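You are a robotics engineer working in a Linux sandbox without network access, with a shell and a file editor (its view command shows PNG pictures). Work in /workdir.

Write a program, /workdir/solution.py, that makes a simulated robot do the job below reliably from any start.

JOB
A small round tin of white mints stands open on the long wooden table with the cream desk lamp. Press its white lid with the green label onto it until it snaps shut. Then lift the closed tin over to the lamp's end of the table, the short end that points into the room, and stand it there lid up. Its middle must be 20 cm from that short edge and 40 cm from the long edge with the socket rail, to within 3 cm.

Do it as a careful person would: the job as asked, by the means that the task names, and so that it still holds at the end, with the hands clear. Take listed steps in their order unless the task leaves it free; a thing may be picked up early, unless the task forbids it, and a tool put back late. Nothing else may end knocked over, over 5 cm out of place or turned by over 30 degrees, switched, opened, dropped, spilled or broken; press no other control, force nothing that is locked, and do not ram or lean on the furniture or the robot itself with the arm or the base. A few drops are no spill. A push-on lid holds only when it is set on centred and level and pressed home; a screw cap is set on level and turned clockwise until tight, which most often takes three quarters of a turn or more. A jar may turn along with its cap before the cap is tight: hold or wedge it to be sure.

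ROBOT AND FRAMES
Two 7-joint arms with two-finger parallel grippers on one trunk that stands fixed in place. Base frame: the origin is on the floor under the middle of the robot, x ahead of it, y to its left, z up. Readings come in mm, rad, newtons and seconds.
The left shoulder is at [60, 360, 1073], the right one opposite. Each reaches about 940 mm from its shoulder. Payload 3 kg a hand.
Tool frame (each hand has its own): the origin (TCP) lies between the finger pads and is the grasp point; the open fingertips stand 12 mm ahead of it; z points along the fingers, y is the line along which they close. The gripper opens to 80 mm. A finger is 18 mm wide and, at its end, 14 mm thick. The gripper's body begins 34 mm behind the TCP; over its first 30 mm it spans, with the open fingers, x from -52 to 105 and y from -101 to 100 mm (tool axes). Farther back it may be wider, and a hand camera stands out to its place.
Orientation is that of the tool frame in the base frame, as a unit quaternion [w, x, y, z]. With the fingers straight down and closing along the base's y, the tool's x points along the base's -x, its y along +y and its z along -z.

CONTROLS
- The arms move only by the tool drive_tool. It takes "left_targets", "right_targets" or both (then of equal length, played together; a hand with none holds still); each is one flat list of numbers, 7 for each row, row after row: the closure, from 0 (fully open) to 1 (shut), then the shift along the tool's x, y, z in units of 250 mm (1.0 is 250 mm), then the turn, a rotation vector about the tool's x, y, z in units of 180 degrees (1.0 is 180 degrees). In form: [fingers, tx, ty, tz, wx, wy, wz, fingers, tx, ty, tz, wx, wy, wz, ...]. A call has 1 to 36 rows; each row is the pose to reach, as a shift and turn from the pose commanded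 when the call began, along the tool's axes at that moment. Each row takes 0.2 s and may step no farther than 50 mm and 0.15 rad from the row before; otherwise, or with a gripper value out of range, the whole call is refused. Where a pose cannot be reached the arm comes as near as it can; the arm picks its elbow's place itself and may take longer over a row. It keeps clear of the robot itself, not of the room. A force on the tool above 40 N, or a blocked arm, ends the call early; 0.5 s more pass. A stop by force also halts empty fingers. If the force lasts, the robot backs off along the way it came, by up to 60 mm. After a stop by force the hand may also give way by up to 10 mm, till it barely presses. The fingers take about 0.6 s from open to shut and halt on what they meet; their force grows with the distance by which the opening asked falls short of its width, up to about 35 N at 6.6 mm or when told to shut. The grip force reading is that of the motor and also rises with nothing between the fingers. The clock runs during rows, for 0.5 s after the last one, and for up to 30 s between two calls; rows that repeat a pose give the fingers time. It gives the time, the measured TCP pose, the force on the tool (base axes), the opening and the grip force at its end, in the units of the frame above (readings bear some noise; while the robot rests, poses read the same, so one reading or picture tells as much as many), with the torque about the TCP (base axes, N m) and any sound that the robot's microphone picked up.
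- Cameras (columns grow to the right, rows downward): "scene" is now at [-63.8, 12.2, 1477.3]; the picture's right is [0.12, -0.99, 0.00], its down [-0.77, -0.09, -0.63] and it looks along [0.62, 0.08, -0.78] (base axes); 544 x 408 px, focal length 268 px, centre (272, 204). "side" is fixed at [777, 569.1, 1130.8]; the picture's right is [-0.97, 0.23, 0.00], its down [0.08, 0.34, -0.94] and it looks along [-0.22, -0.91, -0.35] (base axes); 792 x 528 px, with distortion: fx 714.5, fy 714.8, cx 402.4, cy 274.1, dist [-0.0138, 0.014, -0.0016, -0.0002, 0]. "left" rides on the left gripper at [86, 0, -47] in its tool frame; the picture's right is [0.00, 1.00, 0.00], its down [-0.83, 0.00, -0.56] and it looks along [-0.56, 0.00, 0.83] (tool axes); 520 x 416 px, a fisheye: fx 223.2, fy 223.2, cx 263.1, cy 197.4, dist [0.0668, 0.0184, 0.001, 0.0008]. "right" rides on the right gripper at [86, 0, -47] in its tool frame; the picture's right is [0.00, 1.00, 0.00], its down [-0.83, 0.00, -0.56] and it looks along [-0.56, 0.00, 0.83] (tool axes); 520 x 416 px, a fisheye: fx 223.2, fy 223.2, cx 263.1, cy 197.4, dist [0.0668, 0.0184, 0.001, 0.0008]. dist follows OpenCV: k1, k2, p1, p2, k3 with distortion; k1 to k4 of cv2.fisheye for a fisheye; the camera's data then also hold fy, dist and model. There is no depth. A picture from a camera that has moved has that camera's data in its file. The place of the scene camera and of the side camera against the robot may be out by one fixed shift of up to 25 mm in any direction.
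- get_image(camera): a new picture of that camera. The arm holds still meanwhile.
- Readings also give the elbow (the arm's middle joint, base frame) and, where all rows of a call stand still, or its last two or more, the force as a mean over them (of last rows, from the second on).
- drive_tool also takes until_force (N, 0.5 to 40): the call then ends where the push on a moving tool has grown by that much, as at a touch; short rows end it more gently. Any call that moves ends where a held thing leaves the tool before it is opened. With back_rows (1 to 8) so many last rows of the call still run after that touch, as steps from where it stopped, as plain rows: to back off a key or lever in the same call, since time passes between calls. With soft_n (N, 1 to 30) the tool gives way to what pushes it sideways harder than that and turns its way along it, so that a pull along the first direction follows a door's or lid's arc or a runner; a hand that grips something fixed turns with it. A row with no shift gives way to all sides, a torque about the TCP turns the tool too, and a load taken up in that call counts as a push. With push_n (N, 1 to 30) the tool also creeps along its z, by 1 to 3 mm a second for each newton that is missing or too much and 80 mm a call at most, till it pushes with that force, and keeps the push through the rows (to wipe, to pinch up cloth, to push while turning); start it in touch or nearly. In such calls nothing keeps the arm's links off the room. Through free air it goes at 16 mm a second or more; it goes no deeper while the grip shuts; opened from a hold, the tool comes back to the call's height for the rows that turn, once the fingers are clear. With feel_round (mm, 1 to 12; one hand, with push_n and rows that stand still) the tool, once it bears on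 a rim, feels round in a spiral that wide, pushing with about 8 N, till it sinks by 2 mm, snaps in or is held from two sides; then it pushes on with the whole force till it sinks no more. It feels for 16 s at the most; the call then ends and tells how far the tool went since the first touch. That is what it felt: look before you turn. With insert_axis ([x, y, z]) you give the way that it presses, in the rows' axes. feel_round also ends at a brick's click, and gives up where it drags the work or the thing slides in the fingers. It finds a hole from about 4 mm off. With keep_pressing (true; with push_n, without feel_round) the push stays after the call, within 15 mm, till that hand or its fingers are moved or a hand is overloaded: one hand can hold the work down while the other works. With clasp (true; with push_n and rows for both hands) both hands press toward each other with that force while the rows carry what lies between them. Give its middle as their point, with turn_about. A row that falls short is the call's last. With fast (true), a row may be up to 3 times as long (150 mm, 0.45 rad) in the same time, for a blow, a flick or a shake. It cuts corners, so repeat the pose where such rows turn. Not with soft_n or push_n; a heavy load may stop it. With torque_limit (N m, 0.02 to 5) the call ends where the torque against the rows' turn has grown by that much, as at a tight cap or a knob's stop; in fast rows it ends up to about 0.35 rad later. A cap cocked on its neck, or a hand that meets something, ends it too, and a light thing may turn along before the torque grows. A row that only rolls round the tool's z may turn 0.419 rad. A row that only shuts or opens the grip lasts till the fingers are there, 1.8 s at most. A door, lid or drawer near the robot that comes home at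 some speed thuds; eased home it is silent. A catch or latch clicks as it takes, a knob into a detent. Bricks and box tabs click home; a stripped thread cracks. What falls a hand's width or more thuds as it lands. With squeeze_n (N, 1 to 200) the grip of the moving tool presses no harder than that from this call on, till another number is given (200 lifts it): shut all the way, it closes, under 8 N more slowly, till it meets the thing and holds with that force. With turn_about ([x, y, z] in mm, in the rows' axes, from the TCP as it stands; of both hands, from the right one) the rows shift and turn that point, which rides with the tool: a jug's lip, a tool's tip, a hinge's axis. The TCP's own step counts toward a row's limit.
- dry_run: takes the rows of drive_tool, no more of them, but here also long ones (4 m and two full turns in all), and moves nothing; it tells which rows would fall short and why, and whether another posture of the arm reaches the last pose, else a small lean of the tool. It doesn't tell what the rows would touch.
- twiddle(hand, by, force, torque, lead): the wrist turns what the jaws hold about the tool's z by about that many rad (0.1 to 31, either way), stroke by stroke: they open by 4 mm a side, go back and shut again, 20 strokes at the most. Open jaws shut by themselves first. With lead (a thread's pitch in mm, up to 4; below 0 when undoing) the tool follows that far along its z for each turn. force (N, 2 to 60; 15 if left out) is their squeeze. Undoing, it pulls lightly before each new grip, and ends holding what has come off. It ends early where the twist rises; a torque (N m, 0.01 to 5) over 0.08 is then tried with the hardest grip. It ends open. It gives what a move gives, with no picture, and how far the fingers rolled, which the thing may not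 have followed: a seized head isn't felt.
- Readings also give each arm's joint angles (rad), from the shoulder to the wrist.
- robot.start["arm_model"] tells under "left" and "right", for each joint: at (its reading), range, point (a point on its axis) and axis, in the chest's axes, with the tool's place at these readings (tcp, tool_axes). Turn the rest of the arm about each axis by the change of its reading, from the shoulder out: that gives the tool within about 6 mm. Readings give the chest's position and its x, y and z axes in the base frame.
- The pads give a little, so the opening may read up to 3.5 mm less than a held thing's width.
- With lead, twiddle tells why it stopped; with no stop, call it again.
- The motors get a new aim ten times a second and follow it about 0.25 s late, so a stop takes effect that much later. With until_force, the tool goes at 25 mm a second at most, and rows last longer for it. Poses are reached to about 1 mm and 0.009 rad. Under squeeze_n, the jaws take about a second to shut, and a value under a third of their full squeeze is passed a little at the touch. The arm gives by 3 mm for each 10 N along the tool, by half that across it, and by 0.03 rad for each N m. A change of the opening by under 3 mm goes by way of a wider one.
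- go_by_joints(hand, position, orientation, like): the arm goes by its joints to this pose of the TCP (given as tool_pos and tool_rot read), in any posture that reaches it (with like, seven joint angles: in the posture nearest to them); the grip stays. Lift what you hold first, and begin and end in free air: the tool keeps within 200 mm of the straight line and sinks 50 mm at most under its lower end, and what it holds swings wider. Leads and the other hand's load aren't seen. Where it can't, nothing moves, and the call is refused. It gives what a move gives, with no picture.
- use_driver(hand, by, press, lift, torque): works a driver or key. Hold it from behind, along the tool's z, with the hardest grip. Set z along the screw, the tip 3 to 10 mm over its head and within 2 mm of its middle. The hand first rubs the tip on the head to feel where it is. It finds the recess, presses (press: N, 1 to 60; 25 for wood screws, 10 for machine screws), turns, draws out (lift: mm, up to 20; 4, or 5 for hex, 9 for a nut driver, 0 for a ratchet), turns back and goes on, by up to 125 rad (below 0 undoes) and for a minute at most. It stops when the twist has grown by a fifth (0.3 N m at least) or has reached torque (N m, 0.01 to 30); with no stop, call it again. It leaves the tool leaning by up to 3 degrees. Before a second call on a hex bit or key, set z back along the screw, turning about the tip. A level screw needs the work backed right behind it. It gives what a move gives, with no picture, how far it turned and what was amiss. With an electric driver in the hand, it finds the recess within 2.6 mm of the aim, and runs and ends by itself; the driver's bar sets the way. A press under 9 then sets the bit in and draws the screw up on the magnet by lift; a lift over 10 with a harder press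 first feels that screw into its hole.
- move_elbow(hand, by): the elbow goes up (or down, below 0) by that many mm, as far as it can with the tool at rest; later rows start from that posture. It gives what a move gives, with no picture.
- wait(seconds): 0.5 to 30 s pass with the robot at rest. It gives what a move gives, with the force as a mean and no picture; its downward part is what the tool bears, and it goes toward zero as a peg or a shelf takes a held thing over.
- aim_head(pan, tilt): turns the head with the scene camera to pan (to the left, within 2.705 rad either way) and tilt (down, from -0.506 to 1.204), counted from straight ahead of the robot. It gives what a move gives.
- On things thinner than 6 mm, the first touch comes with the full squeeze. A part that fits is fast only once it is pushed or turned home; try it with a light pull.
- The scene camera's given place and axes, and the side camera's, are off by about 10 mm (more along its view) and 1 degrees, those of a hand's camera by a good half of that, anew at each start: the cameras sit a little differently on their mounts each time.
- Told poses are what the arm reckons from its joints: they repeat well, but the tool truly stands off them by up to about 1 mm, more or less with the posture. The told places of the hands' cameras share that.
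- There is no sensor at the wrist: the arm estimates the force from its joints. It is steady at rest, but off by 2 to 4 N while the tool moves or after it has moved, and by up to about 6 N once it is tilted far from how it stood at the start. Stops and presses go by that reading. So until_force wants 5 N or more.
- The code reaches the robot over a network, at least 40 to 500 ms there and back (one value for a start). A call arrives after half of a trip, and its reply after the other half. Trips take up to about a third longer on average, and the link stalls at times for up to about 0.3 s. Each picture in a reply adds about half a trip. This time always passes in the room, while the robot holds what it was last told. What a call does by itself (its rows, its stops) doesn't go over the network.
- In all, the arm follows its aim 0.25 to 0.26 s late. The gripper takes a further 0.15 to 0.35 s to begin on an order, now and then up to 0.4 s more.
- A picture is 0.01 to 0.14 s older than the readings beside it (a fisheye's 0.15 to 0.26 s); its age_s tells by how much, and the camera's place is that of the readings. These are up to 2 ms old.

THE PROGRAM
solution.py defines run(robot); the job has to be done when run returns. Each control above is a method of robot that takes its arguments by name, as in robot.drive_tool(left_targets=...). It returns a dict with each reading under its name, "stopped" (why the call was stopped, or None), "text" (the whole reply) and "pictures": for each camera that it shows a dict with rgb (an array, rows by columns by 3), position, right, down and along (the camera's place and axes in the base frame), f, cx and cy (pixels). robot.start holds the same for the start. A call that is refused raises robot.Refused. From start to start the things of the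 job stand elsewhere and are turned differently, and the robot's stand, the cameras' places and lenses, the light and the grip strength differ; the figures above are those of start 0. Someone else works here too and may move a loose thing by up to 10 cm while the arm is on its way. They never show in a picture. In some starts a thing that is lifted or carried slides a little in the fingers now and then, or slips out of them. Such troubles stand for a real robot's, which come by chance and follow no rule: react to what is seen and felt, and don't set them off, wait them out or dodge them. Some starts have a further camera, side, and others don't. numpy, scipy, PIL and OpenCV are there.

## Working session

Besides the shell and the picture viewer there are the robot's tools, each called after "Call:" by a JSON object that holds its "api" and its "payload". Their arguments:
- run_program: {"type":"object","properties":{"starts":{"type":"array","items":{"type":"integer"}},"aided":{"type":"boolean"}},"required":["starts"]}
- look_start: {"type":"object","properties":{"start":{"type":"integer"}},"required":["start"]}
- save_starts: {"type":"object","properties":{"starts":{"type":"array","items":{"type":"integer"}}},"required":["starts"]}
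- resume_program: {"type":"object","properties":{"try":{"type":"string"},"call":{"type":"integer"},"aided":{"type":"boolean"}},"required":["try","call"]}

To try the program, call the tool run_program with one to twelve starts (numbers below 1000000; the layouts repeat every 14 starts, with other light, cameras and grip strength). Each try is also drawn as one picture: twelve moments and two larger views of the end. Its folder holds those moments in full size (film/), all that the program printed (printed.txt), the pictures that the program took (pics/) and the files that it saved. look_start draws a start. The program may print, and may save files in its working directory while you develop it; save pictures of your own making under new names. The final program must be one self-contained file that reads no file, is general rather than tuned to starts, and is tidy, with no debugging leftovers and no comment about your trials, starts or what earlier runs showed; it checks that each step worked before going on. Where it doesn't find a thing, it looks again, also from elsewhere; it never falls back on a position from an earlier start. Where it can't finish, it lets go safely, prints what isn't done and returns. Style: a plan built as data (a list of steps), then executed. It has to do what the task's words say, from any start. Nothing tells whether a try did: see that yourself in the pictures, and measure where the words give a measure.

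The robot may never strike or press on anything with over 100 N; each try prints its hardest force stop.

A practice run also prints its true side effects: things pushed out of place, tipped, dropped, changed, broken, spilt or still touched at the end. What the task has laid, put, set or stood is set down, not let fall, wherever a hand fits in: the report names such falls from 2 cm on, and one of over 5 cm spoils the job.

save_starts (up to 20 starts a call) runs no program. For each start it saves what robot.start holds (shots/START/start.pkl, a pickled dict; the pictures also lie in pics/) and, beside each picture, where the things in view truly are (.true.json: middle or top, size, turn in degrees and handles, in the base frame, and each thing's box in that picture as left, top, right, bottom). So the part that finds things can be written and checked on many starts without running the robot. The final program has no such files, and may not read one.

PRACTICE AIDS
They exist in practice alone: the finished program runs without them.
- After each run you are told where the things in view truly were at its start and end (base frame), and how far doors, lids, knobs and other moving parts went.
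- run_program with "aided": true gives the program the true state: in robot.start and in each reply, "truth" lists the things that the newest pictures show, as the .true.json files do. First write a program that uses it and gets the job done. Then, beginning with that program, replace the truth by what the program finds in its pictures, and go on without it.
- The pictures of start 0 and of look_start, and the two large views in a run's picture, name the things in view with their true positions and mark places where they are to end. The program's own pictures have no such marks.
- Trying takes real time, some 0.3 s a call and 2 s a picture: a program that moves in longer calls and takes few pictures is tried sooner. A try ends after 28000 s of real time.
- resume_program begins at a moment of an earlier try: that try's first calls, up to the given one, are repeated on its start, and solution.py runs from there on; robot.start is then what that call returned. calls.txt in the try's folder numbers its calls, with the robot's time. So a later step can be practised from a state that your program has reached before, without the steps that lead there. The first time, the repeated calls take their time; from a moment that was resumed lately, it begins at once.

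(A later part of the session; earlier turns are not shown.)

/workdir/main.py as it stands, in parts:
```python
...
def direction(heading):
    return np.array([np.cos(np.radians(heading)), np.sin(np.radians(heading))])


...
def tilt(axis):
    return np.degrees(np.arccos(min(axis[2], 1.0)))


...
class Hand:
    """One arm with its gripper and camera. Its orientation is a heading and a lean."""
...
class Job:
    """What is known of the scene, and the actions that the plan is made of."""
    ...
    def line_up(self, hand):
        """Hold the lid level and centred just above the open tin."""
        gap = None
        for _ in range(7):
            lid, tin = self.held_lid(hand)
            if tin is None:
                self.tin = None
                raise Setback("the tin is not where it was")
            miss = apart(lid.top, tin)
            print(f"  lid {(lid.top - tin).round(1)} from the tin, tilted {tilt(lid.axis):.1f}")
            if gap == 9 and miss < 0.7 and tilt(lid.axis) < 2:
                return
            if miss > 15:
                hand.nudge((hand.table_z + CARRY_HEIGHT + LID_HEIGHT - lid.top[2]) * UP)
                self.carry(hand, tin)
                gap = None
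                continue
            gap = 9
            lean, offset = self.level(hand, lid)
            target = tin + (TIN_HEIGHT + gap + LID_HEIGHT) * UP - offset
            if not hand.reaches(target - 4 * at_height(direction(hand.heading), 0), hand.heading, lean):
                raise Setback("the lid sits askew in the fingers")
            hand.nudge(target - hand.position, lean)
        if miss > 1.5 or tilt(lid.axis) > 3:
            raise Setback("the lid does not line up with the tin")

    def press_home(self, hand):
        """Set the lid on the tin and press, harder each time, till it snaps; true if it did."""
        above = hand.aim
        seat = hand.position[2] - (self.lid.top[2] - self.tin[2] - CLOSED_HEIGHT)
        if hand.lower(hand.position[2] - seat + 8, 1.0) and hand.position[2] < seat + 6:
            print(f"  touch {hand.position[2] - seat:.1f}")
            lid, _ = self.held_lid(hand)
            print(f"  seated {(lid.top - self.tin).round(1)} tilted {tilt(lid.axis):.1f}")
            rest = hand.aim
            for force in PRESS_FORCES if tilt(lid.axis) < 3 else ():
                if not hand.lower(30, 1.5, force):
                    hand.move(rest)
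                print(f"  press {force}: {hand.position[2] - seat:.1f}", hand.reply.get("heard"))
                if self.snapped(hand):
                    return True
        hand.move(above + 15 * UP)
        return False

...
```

```bash
cd /workdir; cat dev/lib1.py | head -120; cat dev/mont.py; cat runs/005_start3/printed.txt | head -40; ls runs/005_start3
```

```text
import numpy as np, pickle, time
from scipy.spatial.transform import Rotation as Rot
SH={'left':np.array([60.,360,1073]),'right':np.array([60.,-360,1073])}
R0=np.diag([-1.,1,-1])
def ori(head,lean=0.):
    return Rot.from_euler('z',head,degrees=True).as_matrix()@Rot.from_euler('y',-lean,degrees=True).as_matrix()@R0
class B:
    def __init__(s,robot):
        s.r=robot; s.last=robot.start; s.cl={'left':0.,'right':0.}; s.log=[]; s.truth={}; s.note(robot.start)
        s.cmd={h:s.pose(h) for h in SH}
    def note(s,rep):
        s.last={**s.last,**rep}
        for t in rep.get('truth',[]) or []:
            s.truth[t['name']]=t
        return rep
    def pose(s,h):
        q=s.last[h+'_tool_rot']
        return np.array(s.last[h+'_tool_pos']),Rot.from_quat([q[1],q[2],q[3],q[0]]).as_matrix()
    def move(s,h,pos=None,R=None,cl=None,step=40,hold=1,**kw):
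        p,Q=s.cmd[h]
        pos=p if pos is None else np.array(pos,float); R=Q if R is None else R
        if cl is not None: s.cl[h]=cl
        d=Q.T@(pos-p); w=Rot.from_matrix(Q.T@R).as_rotvec()
        n=max(1,int(np.ceil(max(np.linalg.norm(d)/step,np.linalg.norm(w)/0.14))))
        rows=[]
        for i in list(range(1,n+1))+[n]*hold:
            rows+= [s.cl[h],*(d*i/n/250),*(w*i/n/np.pi)]
        rep=s.note(s.r.drive_tool(**{h+'_targets':[float(x) for x in rows]},**kw))
        if rep['stopped']:
            t=np.clip((s.pose(h)[0]-p)@(pos-p)/max((pos-p)@(pos-p),1e-9),0,1)
            s.cmd[h]=(p+t*(pos-p),Q@Rot.from_rotvec(w*t).as_matrix())
        else: s.cmd[h]=(pos,R)
        s.show(h,rep,'move %s %s'%(np.round(pos,1),kw))
        return rep
    def show(s,h,rep,tag):
        p,Q=s.pose(h)
        print(h[0],tag,'->',rep['time'],rep[h+'_tool_pos'],'err',np.round(p-s.cmd[h][0],1),np.round(Rot.from_matrix(Q@s.cmd[h][1].T).as_rotvec(degrees=True),2),'F',rep[h+'_wrist_force'],'open',rep[h+'_opening'],(rep['stopped'] or '')[:70],rep.get('heard',''))
    def pic(s,cam,tag=''):
        rep=s.note(s.r.get_image(camera=cam))
        s.log.append(dict(tag=tag,cam=cam,pic=rep['pictures'][cam],rd={k:v for k,v in s.last.items() if k not in('pictures','arm_model')},truth=dict(s.truth)))
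        return rep
    def save(s): pickle.dump(s.log,open('log.pkl','wb'))
def head(h,p): 
    d=np.array(p[:2])-SH[h][:2]; return np.degrees(np.arctan2(d[1],d[0]))
def lean_for(h,p,z=763):
    r=np.linalg.norm(np.array(p[:2])-SH[h][:2])
    for a in np.arange(0,30.1,1):
        s,c=np.sin(np.radians(a)),np.cos(np.radians(a))
        if np.hypot(r-207*s-88*c,1073-z-207*c+88*s)<712: return a
    return 30
import sys, pickle
from PIL import Image, ImageDraw
def mont(ims,out,cols=3,tags=None):
    w=max(i.size[0] for i in ims); h=max(i.size[1] for i in ims)
    M=Image.new('RGB',(w*cols,h*((len(ims)+cols-1)//cols)))
    for i,im in enumerate(ims):
        M.paste(im,((i%cols)*w,(i//cols)*h))
        if tags: ImageDraw.Draw(M).text(((i%cols)*w+3,(i//cols)*h+3),str(tags[i]),fill=(255,255,0))
    M.save(out)
if __name__=='__main__':
    log=pickle.load(open(sys.argv[1],'rb'))
    idx=[int(x) for x in sys.argv[2:]] or range(len(log))
    mont([Image.fromarray(log[i]['pic']['rgb']) for i in idx],'dev/m.png',3,[f"{i} {log[i]['tag']}" for i in idx])
r move [ 480. -400. 1000.] {} -> 1.6 [480.1, -400.1, 1000.2] err [ 0.1 -0.1  0.2] [0.11 0.   0.11] F [-0.7, 1.7, 1.0] open 79.9  
l move [ 600.  100. 1010.] {} -> 3.2 [600.4, 99.8, 1009.7] err [ 0.4 -0.2 -0.3] [-0.11  0.    0.11] F [0.2, 1.4, -0.7] open 79.9  
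l move [ 680.  200. 1000.] {} -> 5.4 [680.1, 199.8, 1000.2] err [ 0.1 -0.2  0.2] [ 0.    0.2  -0.04] F [0.4, 0.3, -0.3] open 79.9  
l move [680.  80. 880.] {} -> 7.4 [679.9, 79.6, 880.0] err [-0.1 -0.4  0. ] [ 0.    0.   -0.04] F [-0.1, -0.3, -0.9] open 79.9  
l move [660. -20. 880.] {} -> 11.0 [660.3, -20.5, 880.3] err [ 0.3 -0.5  0.3] [ 0.02 -0.16 -0.05] F [-0.2, 0.4, -0.4] open 79.9  
l move [700.  20. 890.] {} -> 13.4 [700.2, 20.1, 890.4] err [0.2 0.1 0.4] [-0.02  0.06 -0.12] F [-1.1, -0.8, -0.6] open 79.9  
l move [620.  60. 860.] {} -> 15.4 [619.9, 60.1, 860.3] err [-0.1  0.1  0.3] [ 0.06 -0.18  0.05] F [0.1, 0.2, -1.3] open 79.9  
l move [ 480.  400. 1000.] {} -> 18.4 [479.5, 399.7, 1000.2] err [-0.5 -0.3  0.2] [ 0.   -0.34 -0.11] F [0.0, -0.9, 0.0] open 79.9  
r move [ 620. -130. 1010.] {} -> 21.1 [619.8, -129.7, 1010.1] err [-0.2  0.3  0.1] [0.   0.   0.06] F [-0.5, -0.6, 0.3] open 79.9  
r move [700. -50. 880.] {} -> 23.8 [699.4, -49.9, 879.6] err [-0.6  0.1 -0.4] [-0.09 -0.07 -0.11] F [-1.7, -0.6, 0.2] open 79.9  
r move [ 700. -150.  880.] {} -> 27.5 [700.1, -150.2, 880.4] err [ 0.1 -0.2  0.4] [ 0.14  0.08 -0.02] F [1.7, 0.8, 1.1] open 79.9  
r move [720. -90. 890.] {} -> 29.9 [720.2, -89.5, 890.4] err [0.2 0.5 0.4] [-0.26 -0.04  0.06] F [0.8, -0.3, 1.0] open 79.9  
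r move [ 640. -110.  860.] {} -> 31.9 [639.7, -109.9, 860.1] err [-0.3  0.1  0.1] [ 0.26 -0.24  0.2 ] F [-1.0, 0.7, -1.8] open 79.9  
mint tin [670. -83. 760.]
mint tin lid [ 849. -212.  753.]
lean 4.0
r move [670. -83. 860.] {} -> 33.5 [669.7, -82.4, 860.9] err [-0.3  0.6  0.9] [ 0.09 -0.08  0.06] F [0.1, 0.0, -0.7] open 79.9  
r move [670. -83. 815.] {} -> 34.9 [669.7, -83.1, 815.0] err [-0.3 -0.1  0. ] [-0.02 -0.11  0.06] F [-0.9, 0.5, 1.6] open 79.9  
r move [670. -83. 850.] {} -> 36.1 [669.7, -83.0, 849.5] err [-0.3  0.  -0.5] [ 0.09 -0.08  0.06] F [-1.3, 1.7, -0.4] open 79.9  
r move [ 849. -212.  850.] {} -> 38.3 [849.2, -212.3, 849.4] err [ 0.2 -0.3 -0.6] [ 0.1  -0.02 -0.17] F [0.4, -0.1, 0.7] open 79.9  
r move [ 849. -212.  800.] {} -> 39.7 [848.8, -212.1, 799.9] err [-0.2 -0.1 -0.1] [ 0.1  -0.02 -0.17] F [0.4, 1.3, 1.0] open 79.9  
r move [ 849. -212.  785.] {} -> 40.9 [849.2, -212.1, 785.3] err [ 0.2 -0.1  0.3] [ 0.1  -0.02 -0.17] F [1.0, -1.1, 0.7] open 79.9  
r move [ 849. -212.  780.] {} -> 42.1 [849.2, -212.1, 779.8] err [ 0.2 -0.1 -0.2] [ 0.1  -0.02 -0.17] F [0.2, 2.7, 0.9] open 79.9  
r wait -> 43.7 [849.2, -212.1, 779.7] err [ 0.2 -0.1 -0.3] [ 0.1  -0.02 -0.17] F [0.1, 2.3, 1.0] open 79.9  
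r move [ 849. -212.  755.] {'until_force': 6} -> 46.1 [848.8, -212.3, 762.9] err [-0.2 -0.3  0. ] [ 0.09  0.09 -0.17] F [1.9, 2.3, 0.8] open 79.9 stopped in row 9 (right hand): the force on the tool changed by as muc 
r move [ 849.  -212.   763.9] {} -> 47.3 [849.1, -212.6, 764.1] err [ 0.1 -0.6  0.2] [ 0.1  -0.02 -0.17] F [1.0, 1.6, -0.1] open 79.9  
r move [ 849.  -212.   763.9] {} -> 49.1 [848.6, -211.7, 764.1] err [-0.4  0.3  0.2] [ 0.1  -0.02 -0.17] F [0.1, 1.7, 0.0] open 73.7  
r move [ 849.  -212.   803.9] {} -> 51.4 [849.0, -212.0, 803.2] err [0. 0. 0.] [ 0.1  -0.02 -0.17] F [0.7, 0.5, 0.6] open 0.0 stopped in row 4 (right hand): the held thing left the tool; the comma 
r move [670.  -83.  808.9] {} -> 54.0 [670.9, -82.2, 809.9] err [0.9 0.8 1. ] [-0.01 -0.11 -0.28] F [-0.7, 2.5, 2.8] open 0.0  
r move [670.  -83.  793.9] {} -> 55.2 [670.8, -82.1, 794.1] err [0.8 0.9 0.2] [-0.04  0.01 -0.27] F [-0.8, 0.1, 1.6] open 0.0  
r move [670.  -83.  787.9] {} -> 56.4 [670.6, -82.1, 788.2] err [0.6 0.9 0.3] [-0.04  0.01 -0.27] F [0.7, 2.1, 1.5] open 0.0  
r move [670.5 -83.  787.9] {} -> 57.6 [670.6, -82.2, 788.2] err [0.1 0.8 0.3] [-0.04  0.01 -0.27] F [0.6, 2.3, 0.7] open 0.0  
r move [671.  -83.  787.9] {} -> 58.6 [671.7, -82.3, 788.1] err [0.7 0.7 0.2] [-0.04  0.01 -0.27] F [0.6, 2.4, 0.4] open 0.0  
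r move [670.5 -83.  787.9] {} -> 59.7 [671.8, -82.3, 788.2] err [1.3 0.7 0.3] [-0.04  0.01 -0.27] F [0.5, 1.5, 1.2] open 0.0  
r move [670.  -83.  787.9] {} -> 60.7 [670.9, -82.2, 788.2] err [0.9 0.8 0.3] [-0.04  0.01 -0.27] F [-0.5, 3.4, 0.9] open 0.0  
r move [670.  -82.5 787.9] {} -> 61.7 [670.5, -81.2, 788.2] err [0.5 1.3 0.3] [-0.04  0.01 -0.27] F [0.2, 1.4, -0.4] open 0.0  
r move [670.  -83.  787.9] {} -> 62.7 [670.7, -82.3, 788.2] err [0.7 0.7 0.3] [-0.04  0.01 -0.27] F [-0.7, 1.3, 0.5] open 0.0  
r wait -> 64.3 [670.7, -82.3, 788.2] err [0.7 0.7 0.3] [-0.04  0.01 -0.27] F [-0.5, 1.2, 0.6] open 0.0  
r move [670.  -83.  771.9] {'until_force': 6} -> 66.6 [670.4, -82.1, 772.7] err [0.4 0.9 0.8] [-0.04  0.01 -0.27] F [-0.6, 1.4, 1.0] open 0.0  
z0 763.9
calls.txt
film
film.png
log.pkl
pics
printed.txt
solution.py
```

```bash
cd /workdir; python3 -c "
import pickle
L=pickle.load(open('runs/005_start3/log.pkl','rb'))
print(type(L),len(L)); e=L[-1]; print(e.keys()); 
import pprint; pprint.pprint(e['truth'])
s=pickle.load(open('shots/0/start.pkl','rb')); print(s.keys()); print(s['text'][:1500])
"
```

```text
<class 'list'> 26
dict_keys(['tag', 'cam', 'pic', 'rd', 'truth'])
{'desk lamp': {'centre': [941.0, 332.0, 946.0],
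               'foot_top_z': [750.0, 1142.0],
               'name': 'desk lamp',
               'size': [140.0, 220.0, 392.0],
               'tilt': 0,
               'yaw': -45.0},
 'disc player': {'centre': [1188.0, 28.0, 768.0],
                 'foot_top_z': [750.0, 786.0],
                 'name': 'disc player',
                 'size': [170.0, 200.0, 36.0],
                 'tilt': 0,
                 'yaw': -45.0},
 'disc player lid': {'axis': [-0.71, 0.71, 0.0],
                     'centre': [1198.0, 38.0, 789.0],
                     'handles': [[1138.0, -21.0, 789.0]],
                     'moves': 'turns',
                     'name': 'disc player lid',
                     'now': -0.0,
                     'pivot': [1256.0, 97.0, 789.0],
                     'shut_open': [0.0, 100.0]},
 'disc player next key': {'axis': [0.0, 0.0, -1.0],
                          'centre': [1151.0, -58.0, 777.0],
                          'moves': 'slides',
                          'name': 'disc player next key',
                          'now': -0.0,
                          'shut_open': [0.0, 2.0]},
 'disc player play key': {'axis': [0.0, 0.0, -1.0],
                          'centre': [1132.0, -39.0, 777.0],
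                          'moves': 'slides',
                          'name': 'disc player play key',
                          'now': -0.0,
                          'shut_open': [0.0, 2.0]},
 'disc player stop key': {'axis': [0.0, 0.0, -1.0],
                          'centre': [1170.0, -77.0, 777.0],
                          'moves': 'slides',
                          'name': 'disc player stop key',
                          'now': -0.0,
                          'shut_open': [0.0, 2.0]},
 'disc tray': {'centre': [1114.0, -145.0, 755.0],
               'foot_top_z': [750.0, 759.0],
               'name': 'disc tray',
               'size': [142.0, 125.0, 10.0],
               'tilt': 0,
               'yaw': -45.0},
 'harmonica': {'centre': [1227.0, -152.0, 760.0],
               'foot_top_z': [750.0, 771.0],
               'name': 'harmonica',
               'size': [102.0, 28.0, 21.0],
               'tilt': 0,
               'yaw': -115.0},
 'lamp switch': {'axis': [-0.71, 0.71, 0.0],
                 'centre': [944.0, 336.0, 774.0],
                 'moves': 'turns',
                 'name': 'lamp switch',
                 'now': -12.0,
                 'pivot': [944.0, 336.0, 772.0],
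                 'shut_open': [-12.0, 12.0]},
 'marker pen': {'centre': [1121.0, -279.0, 759.0],
                'foot_top_z': [750.0, 768.0],
                'name': 'marker pen',
                'size': [135.0, 20.0, 18.0],
                'tilt': 0,
                'yaw': -47.0},
 'mint': {'centre': [661.0, -61.0, 796.0],
          'foot_top_z': [793.0, 799.0],
          'name': 'mint',
          'size': [16.0, 16.0, 6.0],
          'tilt': 0,
          'yaw': -63.0},
 'mint tin': {'centre': [672.0, -81.0, 799.0],
              'foot_top_z': [789.0, 809.0],
              'name': 'mint tin',
              'size': [68.0, 68.0, 20.0],
              'tilt': 0,
              'yaw': -61.0},
 'mint tin lid': {'centre': [849.0, -213.0, 753.0],
                  'foot_top_z': [750.0, 757.0],
                  'name': 'mint tin lid',
                  'size': [75.0, 74.0, 7.0],
                  'tilt': 0,
                  'yaw': -141.0},
 'mug': {'centre': [1112.0, -515.0, 797.0],
         'foot_top_z': [750.0, 845.0],
         'handles': [[1074.0, -553.0, 805.0]],
         'name': 'mug',
         'size': [116.0, 78.0, 95.0],
         'tilt': 0,
         'yaw': -135.0},
 'music disc': {'centre': [1114.0, -145.0, 757.0],
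                'foot_top_z': [757.0, 758.0],
                'name': 'music disc',
                'size': [120.0, 120.0, 1.0],
                'tilt': 0,
                'yaw': -45.0},
 'session card': {'centre': [933.0, 156.0, 751.0],
                  'foot_top_z': [750.0, 752.0],
                  'name': 'session card',
                  'size': [127.0, 76.0, 2.0],
                  'tilt': 0,
                  'yaw': -43.0},
 'work wing': {'name': 'work wing',
               'size': [760.0, 1360.0],
               'top': [1153.0, -163.0, 750.0],
               'yaw': -135.0}}
dict_keys(['stopped', 'text', 'time', 'left_tool_pos', 'left_tool_rot', 'left_wrist_force', 'left_ft_torque', 'left_opening', 'left_gripper_force', 'left_joint angles', 'left_elbow', 'right_tool_pos', 'right_tool_rot', 'right_wrist_force', 'right_ft_torque', 'right_opening', 'right_gripper_force', 'right_joint angles', 'right_elbow', 'chest position', 'chest axes', 'head pan, tilt', 'pictures', 'arm_model'])
time: 0.0
left_tool_pos: [500.2, 158.5, 945.6]
left_tool_rot: [0.0, 0.0, 1.0, 0.0]
left_wrist_force: [0.0, 0.0, 0.0]
left_ft_torque: [0.0, 0.0, 0.0]
left_opening: 79.9
left_gripper_force: 0.2
left_joint angles: [0.347, 0.0, 0.082, 2.428, 0.0, 0.714, 0.429]
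left_elbow: [135.2, 326.0, 1389.1]
right_tool_pos: [444.7, -336.0, 994.8]
right_tool_rot: [0.0, -0.001, 1.0, 0.0]
right_wrist_force: [0.0, 0.0, 0.0]
right_ft_torque: [0.0, 0.0, 0.0]
right_opening: 79.9
right_gripper_force: 0.0
right_joint angles: [0.019, -0.389, 0.044, 2.691, 0.021, 0.84, 0.044]
right_elbow: [16.2, -357.0, 1397.0]
chest position: [-0.1, 0.0, 1073.0]
chest axes: [[1.0, 0.0002, 0.0], [-0.0002, 1.0, 0.0], [0.0, 0.0, 1.0]]
head pan, tilt: [0.12, 0.894]
```

```bash
cd /workdir; cat > dev/tail.py <<'EOF'


# ======== development wrapper (not part of the final program) ========
import pickle as _pickle, traceback as _tb, builtins as _b, time as _time
_LOG, _TXT, _TRUTH, _CLOCK = [], [], {}, [0.0]
def _say(*a): _TXT.append(f"{_CLOCK[0]:6.1f} " + " ".join(str(x) for x in a))
def print(*a):
    _say("##", *a)
    if not str(a[0]).startswith("  .") : _b.print(*a)
class _Spy:
    def __init__(s, r): s._r = r; s.start = r.start; s.Refused = r.Refused; s.note(r.start)
    def note(s, rep):
        _CLOCK[0] = rep.get("time", _CLOCK[0])
        for t in rep.get("truth") or []: _TRUTH[t["name"]] = dict(t, when=_CLOCK[0])
    def __getattr__(s, name):
        f = getattr(s._r, name)
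        def call(**k):
            rep = f(**k); s.note(rep)
            if name == "get_image": _LOG.append(dict(cam=k["camera"], pic=rep["pictures"][k["camera"]], truth=dict(_TRUTH), time=_CLOCK[0], fresh=[t["name"] for t in rep.get("truth") or []]))
            elif name == "drive_tool":
                h = "left" if "left_targets" in k else "right"
                t = k[h + "_targets"]
                _say(h[0], len(t) // 7, "g", t[-7], {a: b for a, b in k.items() if "targets" not in a}, rep[h + "_tool_pos"], "F", rep[h + "_wrist_force"], "o", rep[h + "_opening"], (rep["stopped"] or "")[:90], rep.get("heard") or "")
            return rep
        return call
_look = Hand.look
def _look2(self):
    v = _look(self)
    _LOG[-1].update(tcp=v.tcp, axes=v.tool, opening=v.opening, mount=self.mount.copy(), z=self.table_z, grip=self.grip)
    return v
Hand.look = _look2
_observe = Job.observe
def _tr(n):
    t = _TRUTH.get(n)
    return None if t is None else (t["centre"], t.get("foot_top_z"), t.get("tilt"))
def _observe2(self, hand, *a, **k):
    t0 = _time.process_time()
    lid, tin = r = _observe(self, hand, *a, **k)
    _LOG[-1].update(lid=None if lid is None else (lid.top, lid.axis), tin=tin)
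    _say(f"   pic {len(_LOG) - 1} ({_time.process_time() - t0:.1f}s) lid", None if lid is None else (lid.top.round(1).tolist(), round(tilt(lid.axis), 1)), _tr("mint tin lid"), "| tin", None if tin is None else tin.round(1).tolist(), _tr("mint tin"))
    return r
Job.observe = _observe2
_cal = calibrate_mount
def calibrate_mount(*a, **k):
    t0 = _time.process_time(); m, z = _cal(*a, **k)
    _say("   mount", np.degrees(m[:3]).round(2), m[3:].round(1), "z", round(z, 2), f"{_time.process_time() - t0:.1f}s"); return m, z
_run = run
def run(robot):
    try: _run(_Spy(robot))
    except Exception: print(_tb.format_exc())
    w = _TRUTH.get("work wing")
    if w: print("true goal", (np.array(w["top"][:2]) + 500 * direction(135)).round(0))
    print("time", _CLOCK[0], "pics", len(_LOG))
    open("debug.txt", "w").write("\n".join(_TXT) + "\n"); _pickle.dump(_LOG, open("log.pkl", "wb"))
EOF
sed -i 's/print(f"  lid {(lid/print(f"  .lid {(lid/; s/print(f"  touch/print(f"  .touch/; s/print(f"  seated/print(f"  .seated/; s/print(f"  press/print(f"  .press/' main.py
cat > dev/build.sh <<'EOF'
#!/bin/bash
cd /workdir; cat main.py dev/tail.py > solution.py; python3 -c "import solution" && echo built
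EOF
chmod +x dev/build.sh; dev/build.sh
```

```text
built
```

Call:
{"api": "run_program", "payload": {"starts": [1], "aided": true}}

```text
start 1: the program ran to its end; ended at 207 s after 148 calls; force stops 0; side effects: none; picture: runs/006_start1/film.png
truly, at the start (base frame, mm): mint tin middle [516.0, -1.0, 760.0], turned -31.0 degrees; work wing top [1117.0, -198.0, 750.0], turned -135.0 degrees; mint tin lid middle [813.0, -247.0, 753.0], turned -135.0 degrees; mint middle [525.0, 13.0, 757.0], turned -31.0 degrees; mint middle [501.0, 7.0, 757.0], turned -31.0 degrees; desk lamp middle [905.0, 297.0, 946.0], turned -45.0 degrees; mint middle [531.0, -10.0, 757.0], turned -31.0 degrees; mint middle [509.0, -17.0, 757.0], turned -31.0 degrees; lamp switch middle [908.0, 300.0, 774.0], turned to -12.0 degrees (shut -12.0, open 12.0); session card middle [898.0, 120.0, 751.0], turned -43.0 degrees; music disc middle [969.0, -71.0, 757.0], turned -36.0 degrees; disc tray middle [969.0, -71.0, 755.0], turned -36.0 degrees
truly, at the end (base frame, mm): mint tin middle [753.0, 153.0, 760.0], turned -9.0 degrees; work wing top [1117.0, -198.0, 750.0], turned -135.0 degrees; mint middle [737.0, 156.0, 757.0], turned -9.0 degrees; mint middle [756.0, 172.0, 757.0], turned -9.0 degrees; mint tin lid middle [753.0, 153.0, 769.0], turned -95.0 degrees
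truly, parts that move: lamp switch turns from -12 (shut) to 12 (open) degrees: -12 at the start, -12 to -12 on the way, -12 at the end; disc player play key slides from 0 (shut) to 2 (open) mm: -0 at the start, -0 to -0 on the way, -0 at the end; disc player next key slides from 0 (shut) to 2 (open) mm: -0 at the start, -0 to -0 on the way, -0 at the end; disc player stop key slides from 0 (shut) to 2 (open) mm: -0 at the start, -0 to -0 on the way, -0 at the end; disc player lid turns from 0 (shut) to 100 (open) degrees: -0 at the start, -0 to -0 on the way, -0 at the end
find the table
calibrate the left camera
measure where the tin is to stand
goal [753.5 152.9], table 788 wide
calibrate the right camera
find the tin and its lid
lid [ 821.6 -254.   749.9], tin [517.1  -1.9 752.8]
press the lid onto the tin till it snaps
  setback: the thing slipped out of the fingers
find the tin and its lid
lid [ 805.4 -238.3  749.1], tin [516.8  -2.7 753.3]
press the lid onto the tin till it snaps
find the tin and its lid
lid [514.6  -1.5 768.5], tin [514.6  -1.5 751. ]
stand the closed tin at the lamp's end
take the hands clear
done: the closed tin stands 2 mm from its place
true goal [763. 156.]
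time 207.3 pics 39
```

```bash
cd /workdir; cut -c1-230 runs/006_start1/debug.txt
```

```text
   0.0 ## find the table
   1.0 l 2 g 0.0 {} [606.5, 235.0, 980.3] F [-1.4, 0.0, -0.7] o 80.1  
   1.9 r 2 g 0.0 {} [647.9, -252.2, 980.3] F [-0.1, 0.0, 0.2] o 80.1  
   3.5 l 5 g 0.0 {} [520.0, 189.4, 1040.5] F [0.3, -0.9, -1.4] o 80.1  
   5.4 r 7 g 0.0 {} [520.1, -189.7, 1039.8] F [0.6, -0.2, -0.4] o 80.1  
   7.6 ## calibrate the left camera
  10.3 r 9 g 0.0 {} [470.3, -390.2, 1000.1] F [0.2, 0.5, 0.3] o 80.1  
  12.6 l 9 g 0.0 {} [635.7, -4.9, 979.5] F [-1.6, 0.7, -0.9] o 80.1  
  16.7 l 12 g 0.0 {} [635.5, -5.5, 879.2] F [-1.8, -1.0, -1.1] o 80.1  
  21.0 l 13 g 0.0 {} [669.5, -27.1, 879.7] F [-1.6, -1.7, -3.2] o 80.1  
  25.3 l 13 g 0.0 {} [635.6, -5.5, 879.5] F [-0.3, -1.3, -1.2] o 80.1  
  29.6 l 13 g 0.0 {} [593.0, 21.6, 860.3] F [1.2, -1.0, -1.0] o 80.1  
  30.7    mount [-0.01  0.18 -0.16] [3.8 0.4 4.4] z 751.18 1.8s
  30.7 ## measure where the tin is to stand
  33.8 l 2 g 0.0 {} [593.0, 22.1, 881.0] F [0.0, -0.2, -1.7] o 80.1  
  37.9 l 18 g 0.0 {} [656.6, 186.3, 1041.0] F [0.0, -0.5, -0.6] o 80.1  
  39.0 ## goal [753.5 152.9], table 788 wide
  39.0 ## calibrate the right camera
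  43.4 l 11 g 0.0 {} [469.9, 389.9, 1000.1] F [-0.7, 0.0, -1.1] o 80.1  
  47.1 r 16 g 0.0 {} [655.5, 12.6, 979.2] F [0.3, -0.7, -0.3] o 80.1  
  51.2 r 12 g 0.0 {} [655.3, 12.4, 879.6] F [1.3, 1.0, 0.5] o 80.1  
  55.5 r 13 g 0.0 {} [689.5, 33.8, 879.7] F [2.5, -0.9, -0.5] o 80.1  
  59.8 r 13 g 0.0 {} [655.2, 12.6, 880.2] F [0.8, -0.4, 0.0] o 80.1  
  64.1 r 13 g 0.0 {} [613.6, -13.6, 859.8] F [0.7, 1.0, 0.2] o 80.1  
  65.2    mount [-0.06  0.2  -0.17] [ 2.9  4.1 -6.1] z 751.02 1.8s
  65.2 ## find the tin and its lid
  69.3 r 7 g 0.0 {} [655.7, -15.4, 940.9] F [1.9, -0.1, -0.5] o 80.1  
  70.4    pic 13 (0.3s) lid ([821.6, -254.0, 749.9], np.float64(0.2)) ([813.0, -247.0, 753.0], [750.0, 757.0], 0) | tin [517.1, -1.9, 752.8] ([516.0, -1.0, 760.0], [750.0, 769.0], 0)
  70.4 ## lid [ 821.6 -254.   749.9], tin [517.1  -1.9 752.8]
  70.4 ## press the lid onto the tin till it snaps
  73.6 r 11 g 0.0 {} [821.8, -254.3, 881.8] F [1.1, 0.2, 0.8] o 80.1  
  74.8 r 3 g 0.0 {} [821.6, -254.7, 821.8] F [0.9, 0.3, -0.3] o 80.1  
  75.8    pic 14 (0.3s) lid ([815.4, -247.5, 755.8], np.float64(0.1)) ([813.0, -247.0, 753.0], [750.0, 757.0], 0) | tin None ([516.0, -1.0, 760.0], [750.0, 769.0], 0)
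  77.4 r 3 g 0.0 {} [815.4, -247.6, 779.4] F [0.3, -0.1, -0.2] o 80.1  
  78.4    pic 15 (0.2s) lid ([815.4, -247.8, 756.7], np.float64(0.1)) ([813.0, -247.0, 753.0], [750.0, 757.0], 0) | tin None ([516.0, -1.0, 760.0], [750.0, 769.0], 0)
  79.7 r 2 g 0.0 {} [815.0, -247.8, 773.7] F [1.7, 0.6, 1.2] o 80.1  
  81.2 r 5 g 0.0 {'until_force': 6.0} [815.3, -247.8, 766.9] F [1.3, 0.9, 0.4] o 80.1  
  84.6 r 17 g 0.0 {'until_force': 6.0} [815.7, -247.7, 762.4] F [1.3, 0.2, 0.9] o 80.1 stopped in row 14 (right hand): the force on the tool changed by as much as was asked; the 
  85.6 r 2 g 0.0 {} [815.7, -247.7, 763.8] F [1.1, 0.3, 0.6] o 80.1  
  87.3 r 4 g 1.0 {} [815.7, -247.9, 762.7] F [1.1, 0.7, 0.4] o 74.2  
  88.7 r 4 g 1.0 {} [814.9, -247.6, 802.3] F [0.3, 0.8, -0.3] o 74.2  
  89.8    pic 16 (0.3s) lid ([814.6, -248.4, 796.7], np.float64(0.1)) ([813.0, -248.0, 793.0], [790.0, 797.0], 0) | tin None ([516.0, -1.0, 760.0], [750.0, 769.0], 0)
  92.7 r 24 g 1.0 {} [729.8, -175.1, 803.4] F [0.0, 0.6, 0.8] o 0.0 stopped in row 10 (right hand): the held thing left the tool; the commanded pose is now th 
  92.7 ##   setback: the thing slipped out of the fingers
  94.8 r 4 g 0.0 {} [730.3, -177.7, 802.1] F [1.1, -0.2, 0.9] o 80.1  
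  96.2 r 4 g 0.0 {} [730.7, -177.7, 879.8] F [0.5, 0.7, 1.3] o 80.1  
  97.2    pic 17 (0.3s) lid ([795.8, -231.4, 754.1], np.float64(0.1)) ([792.0, -230.0, 753.0], [750.0, 757.0], 0) | tin None ([516.0, -1.0, 760.0], [750.0, 769.0], 0)
  97.2 ## find the tin and its lid
  99.7 r 8 g 0.0 {} [656.7, -17.8, 939.9] F [1.0, 0.5, 0.6] o 80.1  
 100.8    pic 18 (0.3s) lid ([799.6, -236.2, 750.5], np.float64(0.2)) ([792.0, -230.0, 753.0], [750.0, 757.0], 0) | tin None ([516.0, -1.0, 760.0], [750.0, 769.0], 0)
 103.7 r 9 g 0.0 {} [784.0, -216.1, 939.9] F [1.1, 1.0, 0.7] o 80.1  
 104.7    pic 19 (0.3s) lid ([794.9, -230.8, 752.9], np.float64(0.3)) ([792.0, -230.0, 753.0], [750.0, 757.0], 0) | tin None ([516.0, -1.0, 760.0], [750.0, 769.0], 0)
 108.2 r 13 g 0.0 {} [522.0, 18.1, 940.2] F [1.1, 0.4, -0.1] o 80.1  
 109.3    pic 20 (0.3s) lid ([805.4, -238.3, 749.1], np.float64(0.3)) ([792.0, -230.0, 753.0], [750.0, 757.0], 0) | tin [516.8, -2.7, 753.3] ([516.0, -1.0, 760.0], [750.0, 769.0], 0)
 109.3 ## lid [ 805.4 -238.3  749.1], tin [516.8  -2.7 753.3]
 109.3 ## press the lid onto the tin till it snaps
 113.0 r 14 g 0.0 {} [805.7, -241.4, 878.9] F [0.2, 0.9, -0.7] o 80.1  
 114.2 r 3 g 0.0 {} [806.0, -241.2, 819.5] F [1.2, 0.6, -0.3] o 80.1  
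 115.2    pic 21 (0.3s) lid ([794.1, -230.3, 755.9], np.float64(0.1)) ([792.0, -230.0, 753.0], [750.0, 757.0], 0) | tin None ([516.0, -1.0, 760.0], [750.0, 769.0], 0)
 116.8 r 3 g 0.0 {} [794.2, -232.2, 778.9] F [0.8, 1.0, 0.4] o 80.1  
 117.8    pic 22 (0.2s) lid ([794.0, -230.4, 756.8], np.float64(0.0)) ([792.0, -230.0, 753.0], [750.0, 757.0], 0) | tin None ([516.0, -1.0, 760.0], [750.0, 769.0], 0)
 119.0 r 2 g 0.0 {} [794.4, -232.5, 779.1] F [0.7, 0.9, 0.6] o 80.1  
 120.1    pic 23 (0.2s) lid ([794.0, -230.4, 756.9], np.float64(0.0)) ([792.0, -230.0, 753.0], [750.0, 757.0], 0) | tin None ([516.0, -1.0, 760.0], [750.0, 769.0], 0)
 121.3 r 2 g 0.0 {} [794.4, -232.5, 779.1] F [1.4, 0.9, 1.1] o 80.1  
 122.4    pic 24 (0.2s) lid ([794.0, -230.4, 756.9], np.float64(0.0)) ([792.0, -230.0, 753.0], [750.0, 757.0], 0) | tin None ([516.0, -1.0, 760.0], [750.0, 769.0], 0)
 123.6 r 2 g 0.0 {} [793.9, -230.8, 774.1] F [1.5, 0.5, 0.3] o 80.1  
 125.2 r 5 g 0.0 {'until_force': 6.0} [794.1, -230.6, 766.2] F [2.2, -0.2, 0.6] o 80.1  
 128.4 r 17 g 0.0 {'until_force': 6.0} [794.3, -230.5, 762.7] F [1.3, 0.2, 0.1] o 79.8 stopped in row 13 (right hand): the force on the tool changed by as much as was asked; the 
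 129.4 r 2 g 0.0 {} [794.4, -230.5, 762.7] F [0.9, -0.3, 0.2] o 80.1  
 131.1 r 4 g 1.0 {} [794.3, -230.3, 763.3] F [0.5, 0.1, -0.3] o 72.4  
 132.5 r 4 g 1.0 {} [794.2, -231.4, 802.1] F [1.4, 0.5, -1.2] o 72.4  
 133.5    pic 25 (0.2s) lid ([794.1, -231.9, 796.0], np.float64(0.1)) ([792.0, -232.0, 792.0], [789.0, 796.0], 0) | tin None ([516.0, -1.0, 760.0], [750.0, 769.0], 0)
 138.8 r 22 g 1.0 {} [516.5, -2.4, 802.6] F [0.9, 0.2, -0.3] o 72.4  
 139.9    pic 26 (0.2s) lid ([516.8, -3.7, 796.5], np.float64(0.3)) ([515.0, -4.0, 793.0], [789.0, 797.0], 0) | tin [516.4, -2.3, 753.4] ([516.0, -1.0, 760.0], [750.0, 769.0], 0)
 139.9 ##   .lid [ 0.4 -1.4 43.1] from the tin, tilted 0.3
 141.1 r 2 g 1.0 {} [516.3, -0.1, 795.0] F [1.1, 0.7, 0.7] o 72.4  
 142.1    pic 27 (0.2s) lid ([516.3, -1.5, 789.3], np.float64(0.3)) ([515.0, -2.0, 786.0], [782.0, 789.0], 0) | tin [516.3, -2.4, 753.3] ([516.0, -1.0, 760.0], [750.0, 769.0], 0)
 142.1 ##   .lid [-0.   0.8 36. ] from the tin, tilted 0.3
 143.3 r 2 g 1.0 {} [516.0, -1.3, 794.0] F [0.6, 1.4, -0.6] o 72.4  
 144.4    pic 28 (0.1s) lid ([516.2, -2.6, 788.3], np.float64(0.4)) ([515.0, -3.0, 785.0], [781.0, 788.0], 0) | tin [516.7, -2.1, 752.9] ([516.0, -1.0, 760.0], [750.0, 769.0], 0)
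 144.4 ##   .lid [-0.5 -0.4 35.4] from the tin, tilted 0.4
 148.5 r 21 g 1.0 {'until_force': 6.0} [516.8, -1.0, 782.2] F [0.6, 1.2, 0.4] o 72.4 stopped in row 17 (right hand): the force on the tool changed by as much as was asked; the 
 148.5 ##   .touch 0.7
 149.5    pic 29 (0.2s) lid ([516.8, -2.3, 776.4], np.float64(0.5)) ([515.0, -2.0, 773.0], [769.0, 777.0], 0) | tin None ([517.0, -1.0, 760.0], [750.0, 769.0], 0)
 149.5 ##   .seated [ 0.1 -0.2 23.5] tilted 0.5
 152.4 r 20 g 1.0 {'until_force': 20.0} [517.5, -0.2, 778.2] F [0.7, 0.2, 3.2] o 72.4 stopped in row 10 (right hand): the force on the tool changed by as much as was asked; the snap
 152.4 ##   .press 20.0: -3.3 snap
 154.2 r 4 g 0.0 {} [516.3, -1.3, 777.4] F [0.9, 0.8, 0.1] o 80.1  
 155.3 r 3 g 0.0 {} [516.2, -1.6, 832.3] F [0.8, 0.2, 0.4] o 80.1  
 156.4    pic 30 (0.3s) lid None ([515.0, -2.0, 769.0], [766.0, 773.0], 0) | tin None ([515.0, -2.0, 760.0], [750.0, 769.0], 0)
 156.4 ## find the tin and its lid
 157.9 r 3 g 0.0 {} [516.6, -1.9, 880.8] F [0.9, 0.3, -0.7] o 80.1  
 159.8 r 7 g 0.0 {} [654.8, -16.8, 940.2] F [0.7, 0.6, 0.4] o 80.1  
 160.9    pic 31 (0.3s) lid ([514.6, -1.5, 768.5], np.float64(0.5)) ([515.0, -2.0, 769.0], [766.0, 773.0], 0) | tin None ([515.0, -2.0, 760.0], [750.0, 769.0], 0)
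 160.9 ## lid [514.6  -1.5 768.5], tin [514.6  -1.5 751. ]
 160.9 ## stand the closed tin at the lamp's end
 165.0 r 16 g 0.0 {} [469.1, -391.0, 1000.1] F [1.8, 0.4, 0.1] o 80.1  
 168.6 l 15 g 0.0 {} [514.9, -2.5, 881.2] F [-1.4, -0.8, -0.3] o 80.1  
 169.8 l 3 g 0.0 {} [515.1, -2.2, 840.1] F [-0.4, -0.4, -1.8] o 80.1  
 170.8    pic 32 (0.3s) lid ([515.3, -2.9, 771.3], np.float64(0.2)) ([515.0, -2.0, 769.0], [766.0, 773.0], 0) | tin None ([515.0, -2.0, 760.0], [750.0, 769.0], 0)
 172.3 l 3 g 0.0 {} [516.3, -2.7, 795.7] F [-2.3, 0.0, -0.4] o 80.1  
 173.4    pic 33 (0.3s) lid ([515.1, -2.8, 772.5], np.float64(0.2)) ([515.0, -2.0, 769.0], [766.0, 773.0], 0) | tin None ([515.0, -2.0, 760.0], [750.0, 769.0], 0)
 174.7 l 2 g 0.0 {} [515.0, -3.3, 789.7] F [0.1, -0.5, -0.2] o 80.1  
 177.8 l 13 g 0.0 {'until_force': 6.0} [514.6, -3.1, 771.8] F [-0.9, -0.1, -2.4] o 80.1  
 179.6 l 4 g 1.0 {} [514.6, -3.1, 771.9] F [-0.4, -0.3, -2.0] o 72.8  
 180.9 l 4 g 1.0 {} [514.4, -3.2, 810.5] F [0.1, -1.0, -0.6] o 72.8  
 182.0    pic 34 (0.3s) lid ([514.0, -3.8, 812.2], np.float64(0.2)) ([514.0, -3.0, 808.0], [805.0, 812.0], 0) | tin None ([514.0, -3.0, 799.0], [789.0, 809.0], 0)
 183.4    pic 35 (0.3s) lid ([514.0, -3.8, 812.3], np.float64(0.2)) ([514.0, -3.0, 808.0], [805.0, 812.0], 0) | tin None ([514.0, -3.0, 799.0], [789.0, 809.0], 0)
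 188.0 l 18 g 1.0 {} [753.5, 153.6, 810.4] F [-0.1, -0.2, -2.0] o 72.8  
 189.0    pic 36 (0.3s) lid ([753.4, 153.3, 812.0], np.float64(0.2)) ([753.0, 153.0, 808.0], [804.0, 812.0], 0) | tin None ([753.0, 153.0, 799.0], [789.0, 809.0], 0)
 190.3 l 2 g 1.0 {} [753.4, 153.4, 810.5] F [-0.3, -0.4, -2.0] o 72.8  
 193.1 l 11 g 1.0 {'until_force': 6.0} [753.5, 153.2, 780.8] F [-1.8, -0.9, -1.8] o 72.8  
 197.2 l 23 g 1.0 {'until_force': 6.0} [754.5, 152.9, 771.4] F [-0.3, 0.1, 0.2] o 72.8 stopped in row 18 (left hand): the force on the tool changed by as much as was asked; the  
 198.8 l 4 g 0.0 {} [753.6, 153.0, 771.4] F [-0.4, -0.2, -0.8] o 80.1  
 200.0 l 3 g 0.0 {} [753.7, 153.2, 826.4] F [-0.6, -1.4, -1.6] o 80.1  
 201.0    pic 37 (0.3s) lid ([753.8, 152.8, 771.8], np.float64(0.1)) ([753.0, 153.0, 769.0], [766.0, 773.0], 0) | tin None ([753.0, 153.0, 760.0], [750.0, 769.0], 0)
 201.0 ## take the hands clear
 202.7 l 4 g 0.0 {} [704.9, 167.4, 880.0] F [0.1, 0.0, -1.7] o 80.1  
 203.8    pic 38 (0.3s) lid ([754.9, 152.2, 770.3], np.float64(0.2)) ([753.0, 153.0, 769.0], [766.0, 773.0], 0) | tin None ([753.0, 153.0, 760.0], [750.0, 769.0], 0)
 207.3 l 13 g 0.0 {} [468.9, 390.5, 999.6] F [-0.5, -0.5, -1.7] o 80.1  
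 207.3 ## done: the closed tin stands 2 mm from its place
 207.3 ## true goal [763. 156.]
 207.3 ## time 207.3 pics 39
```

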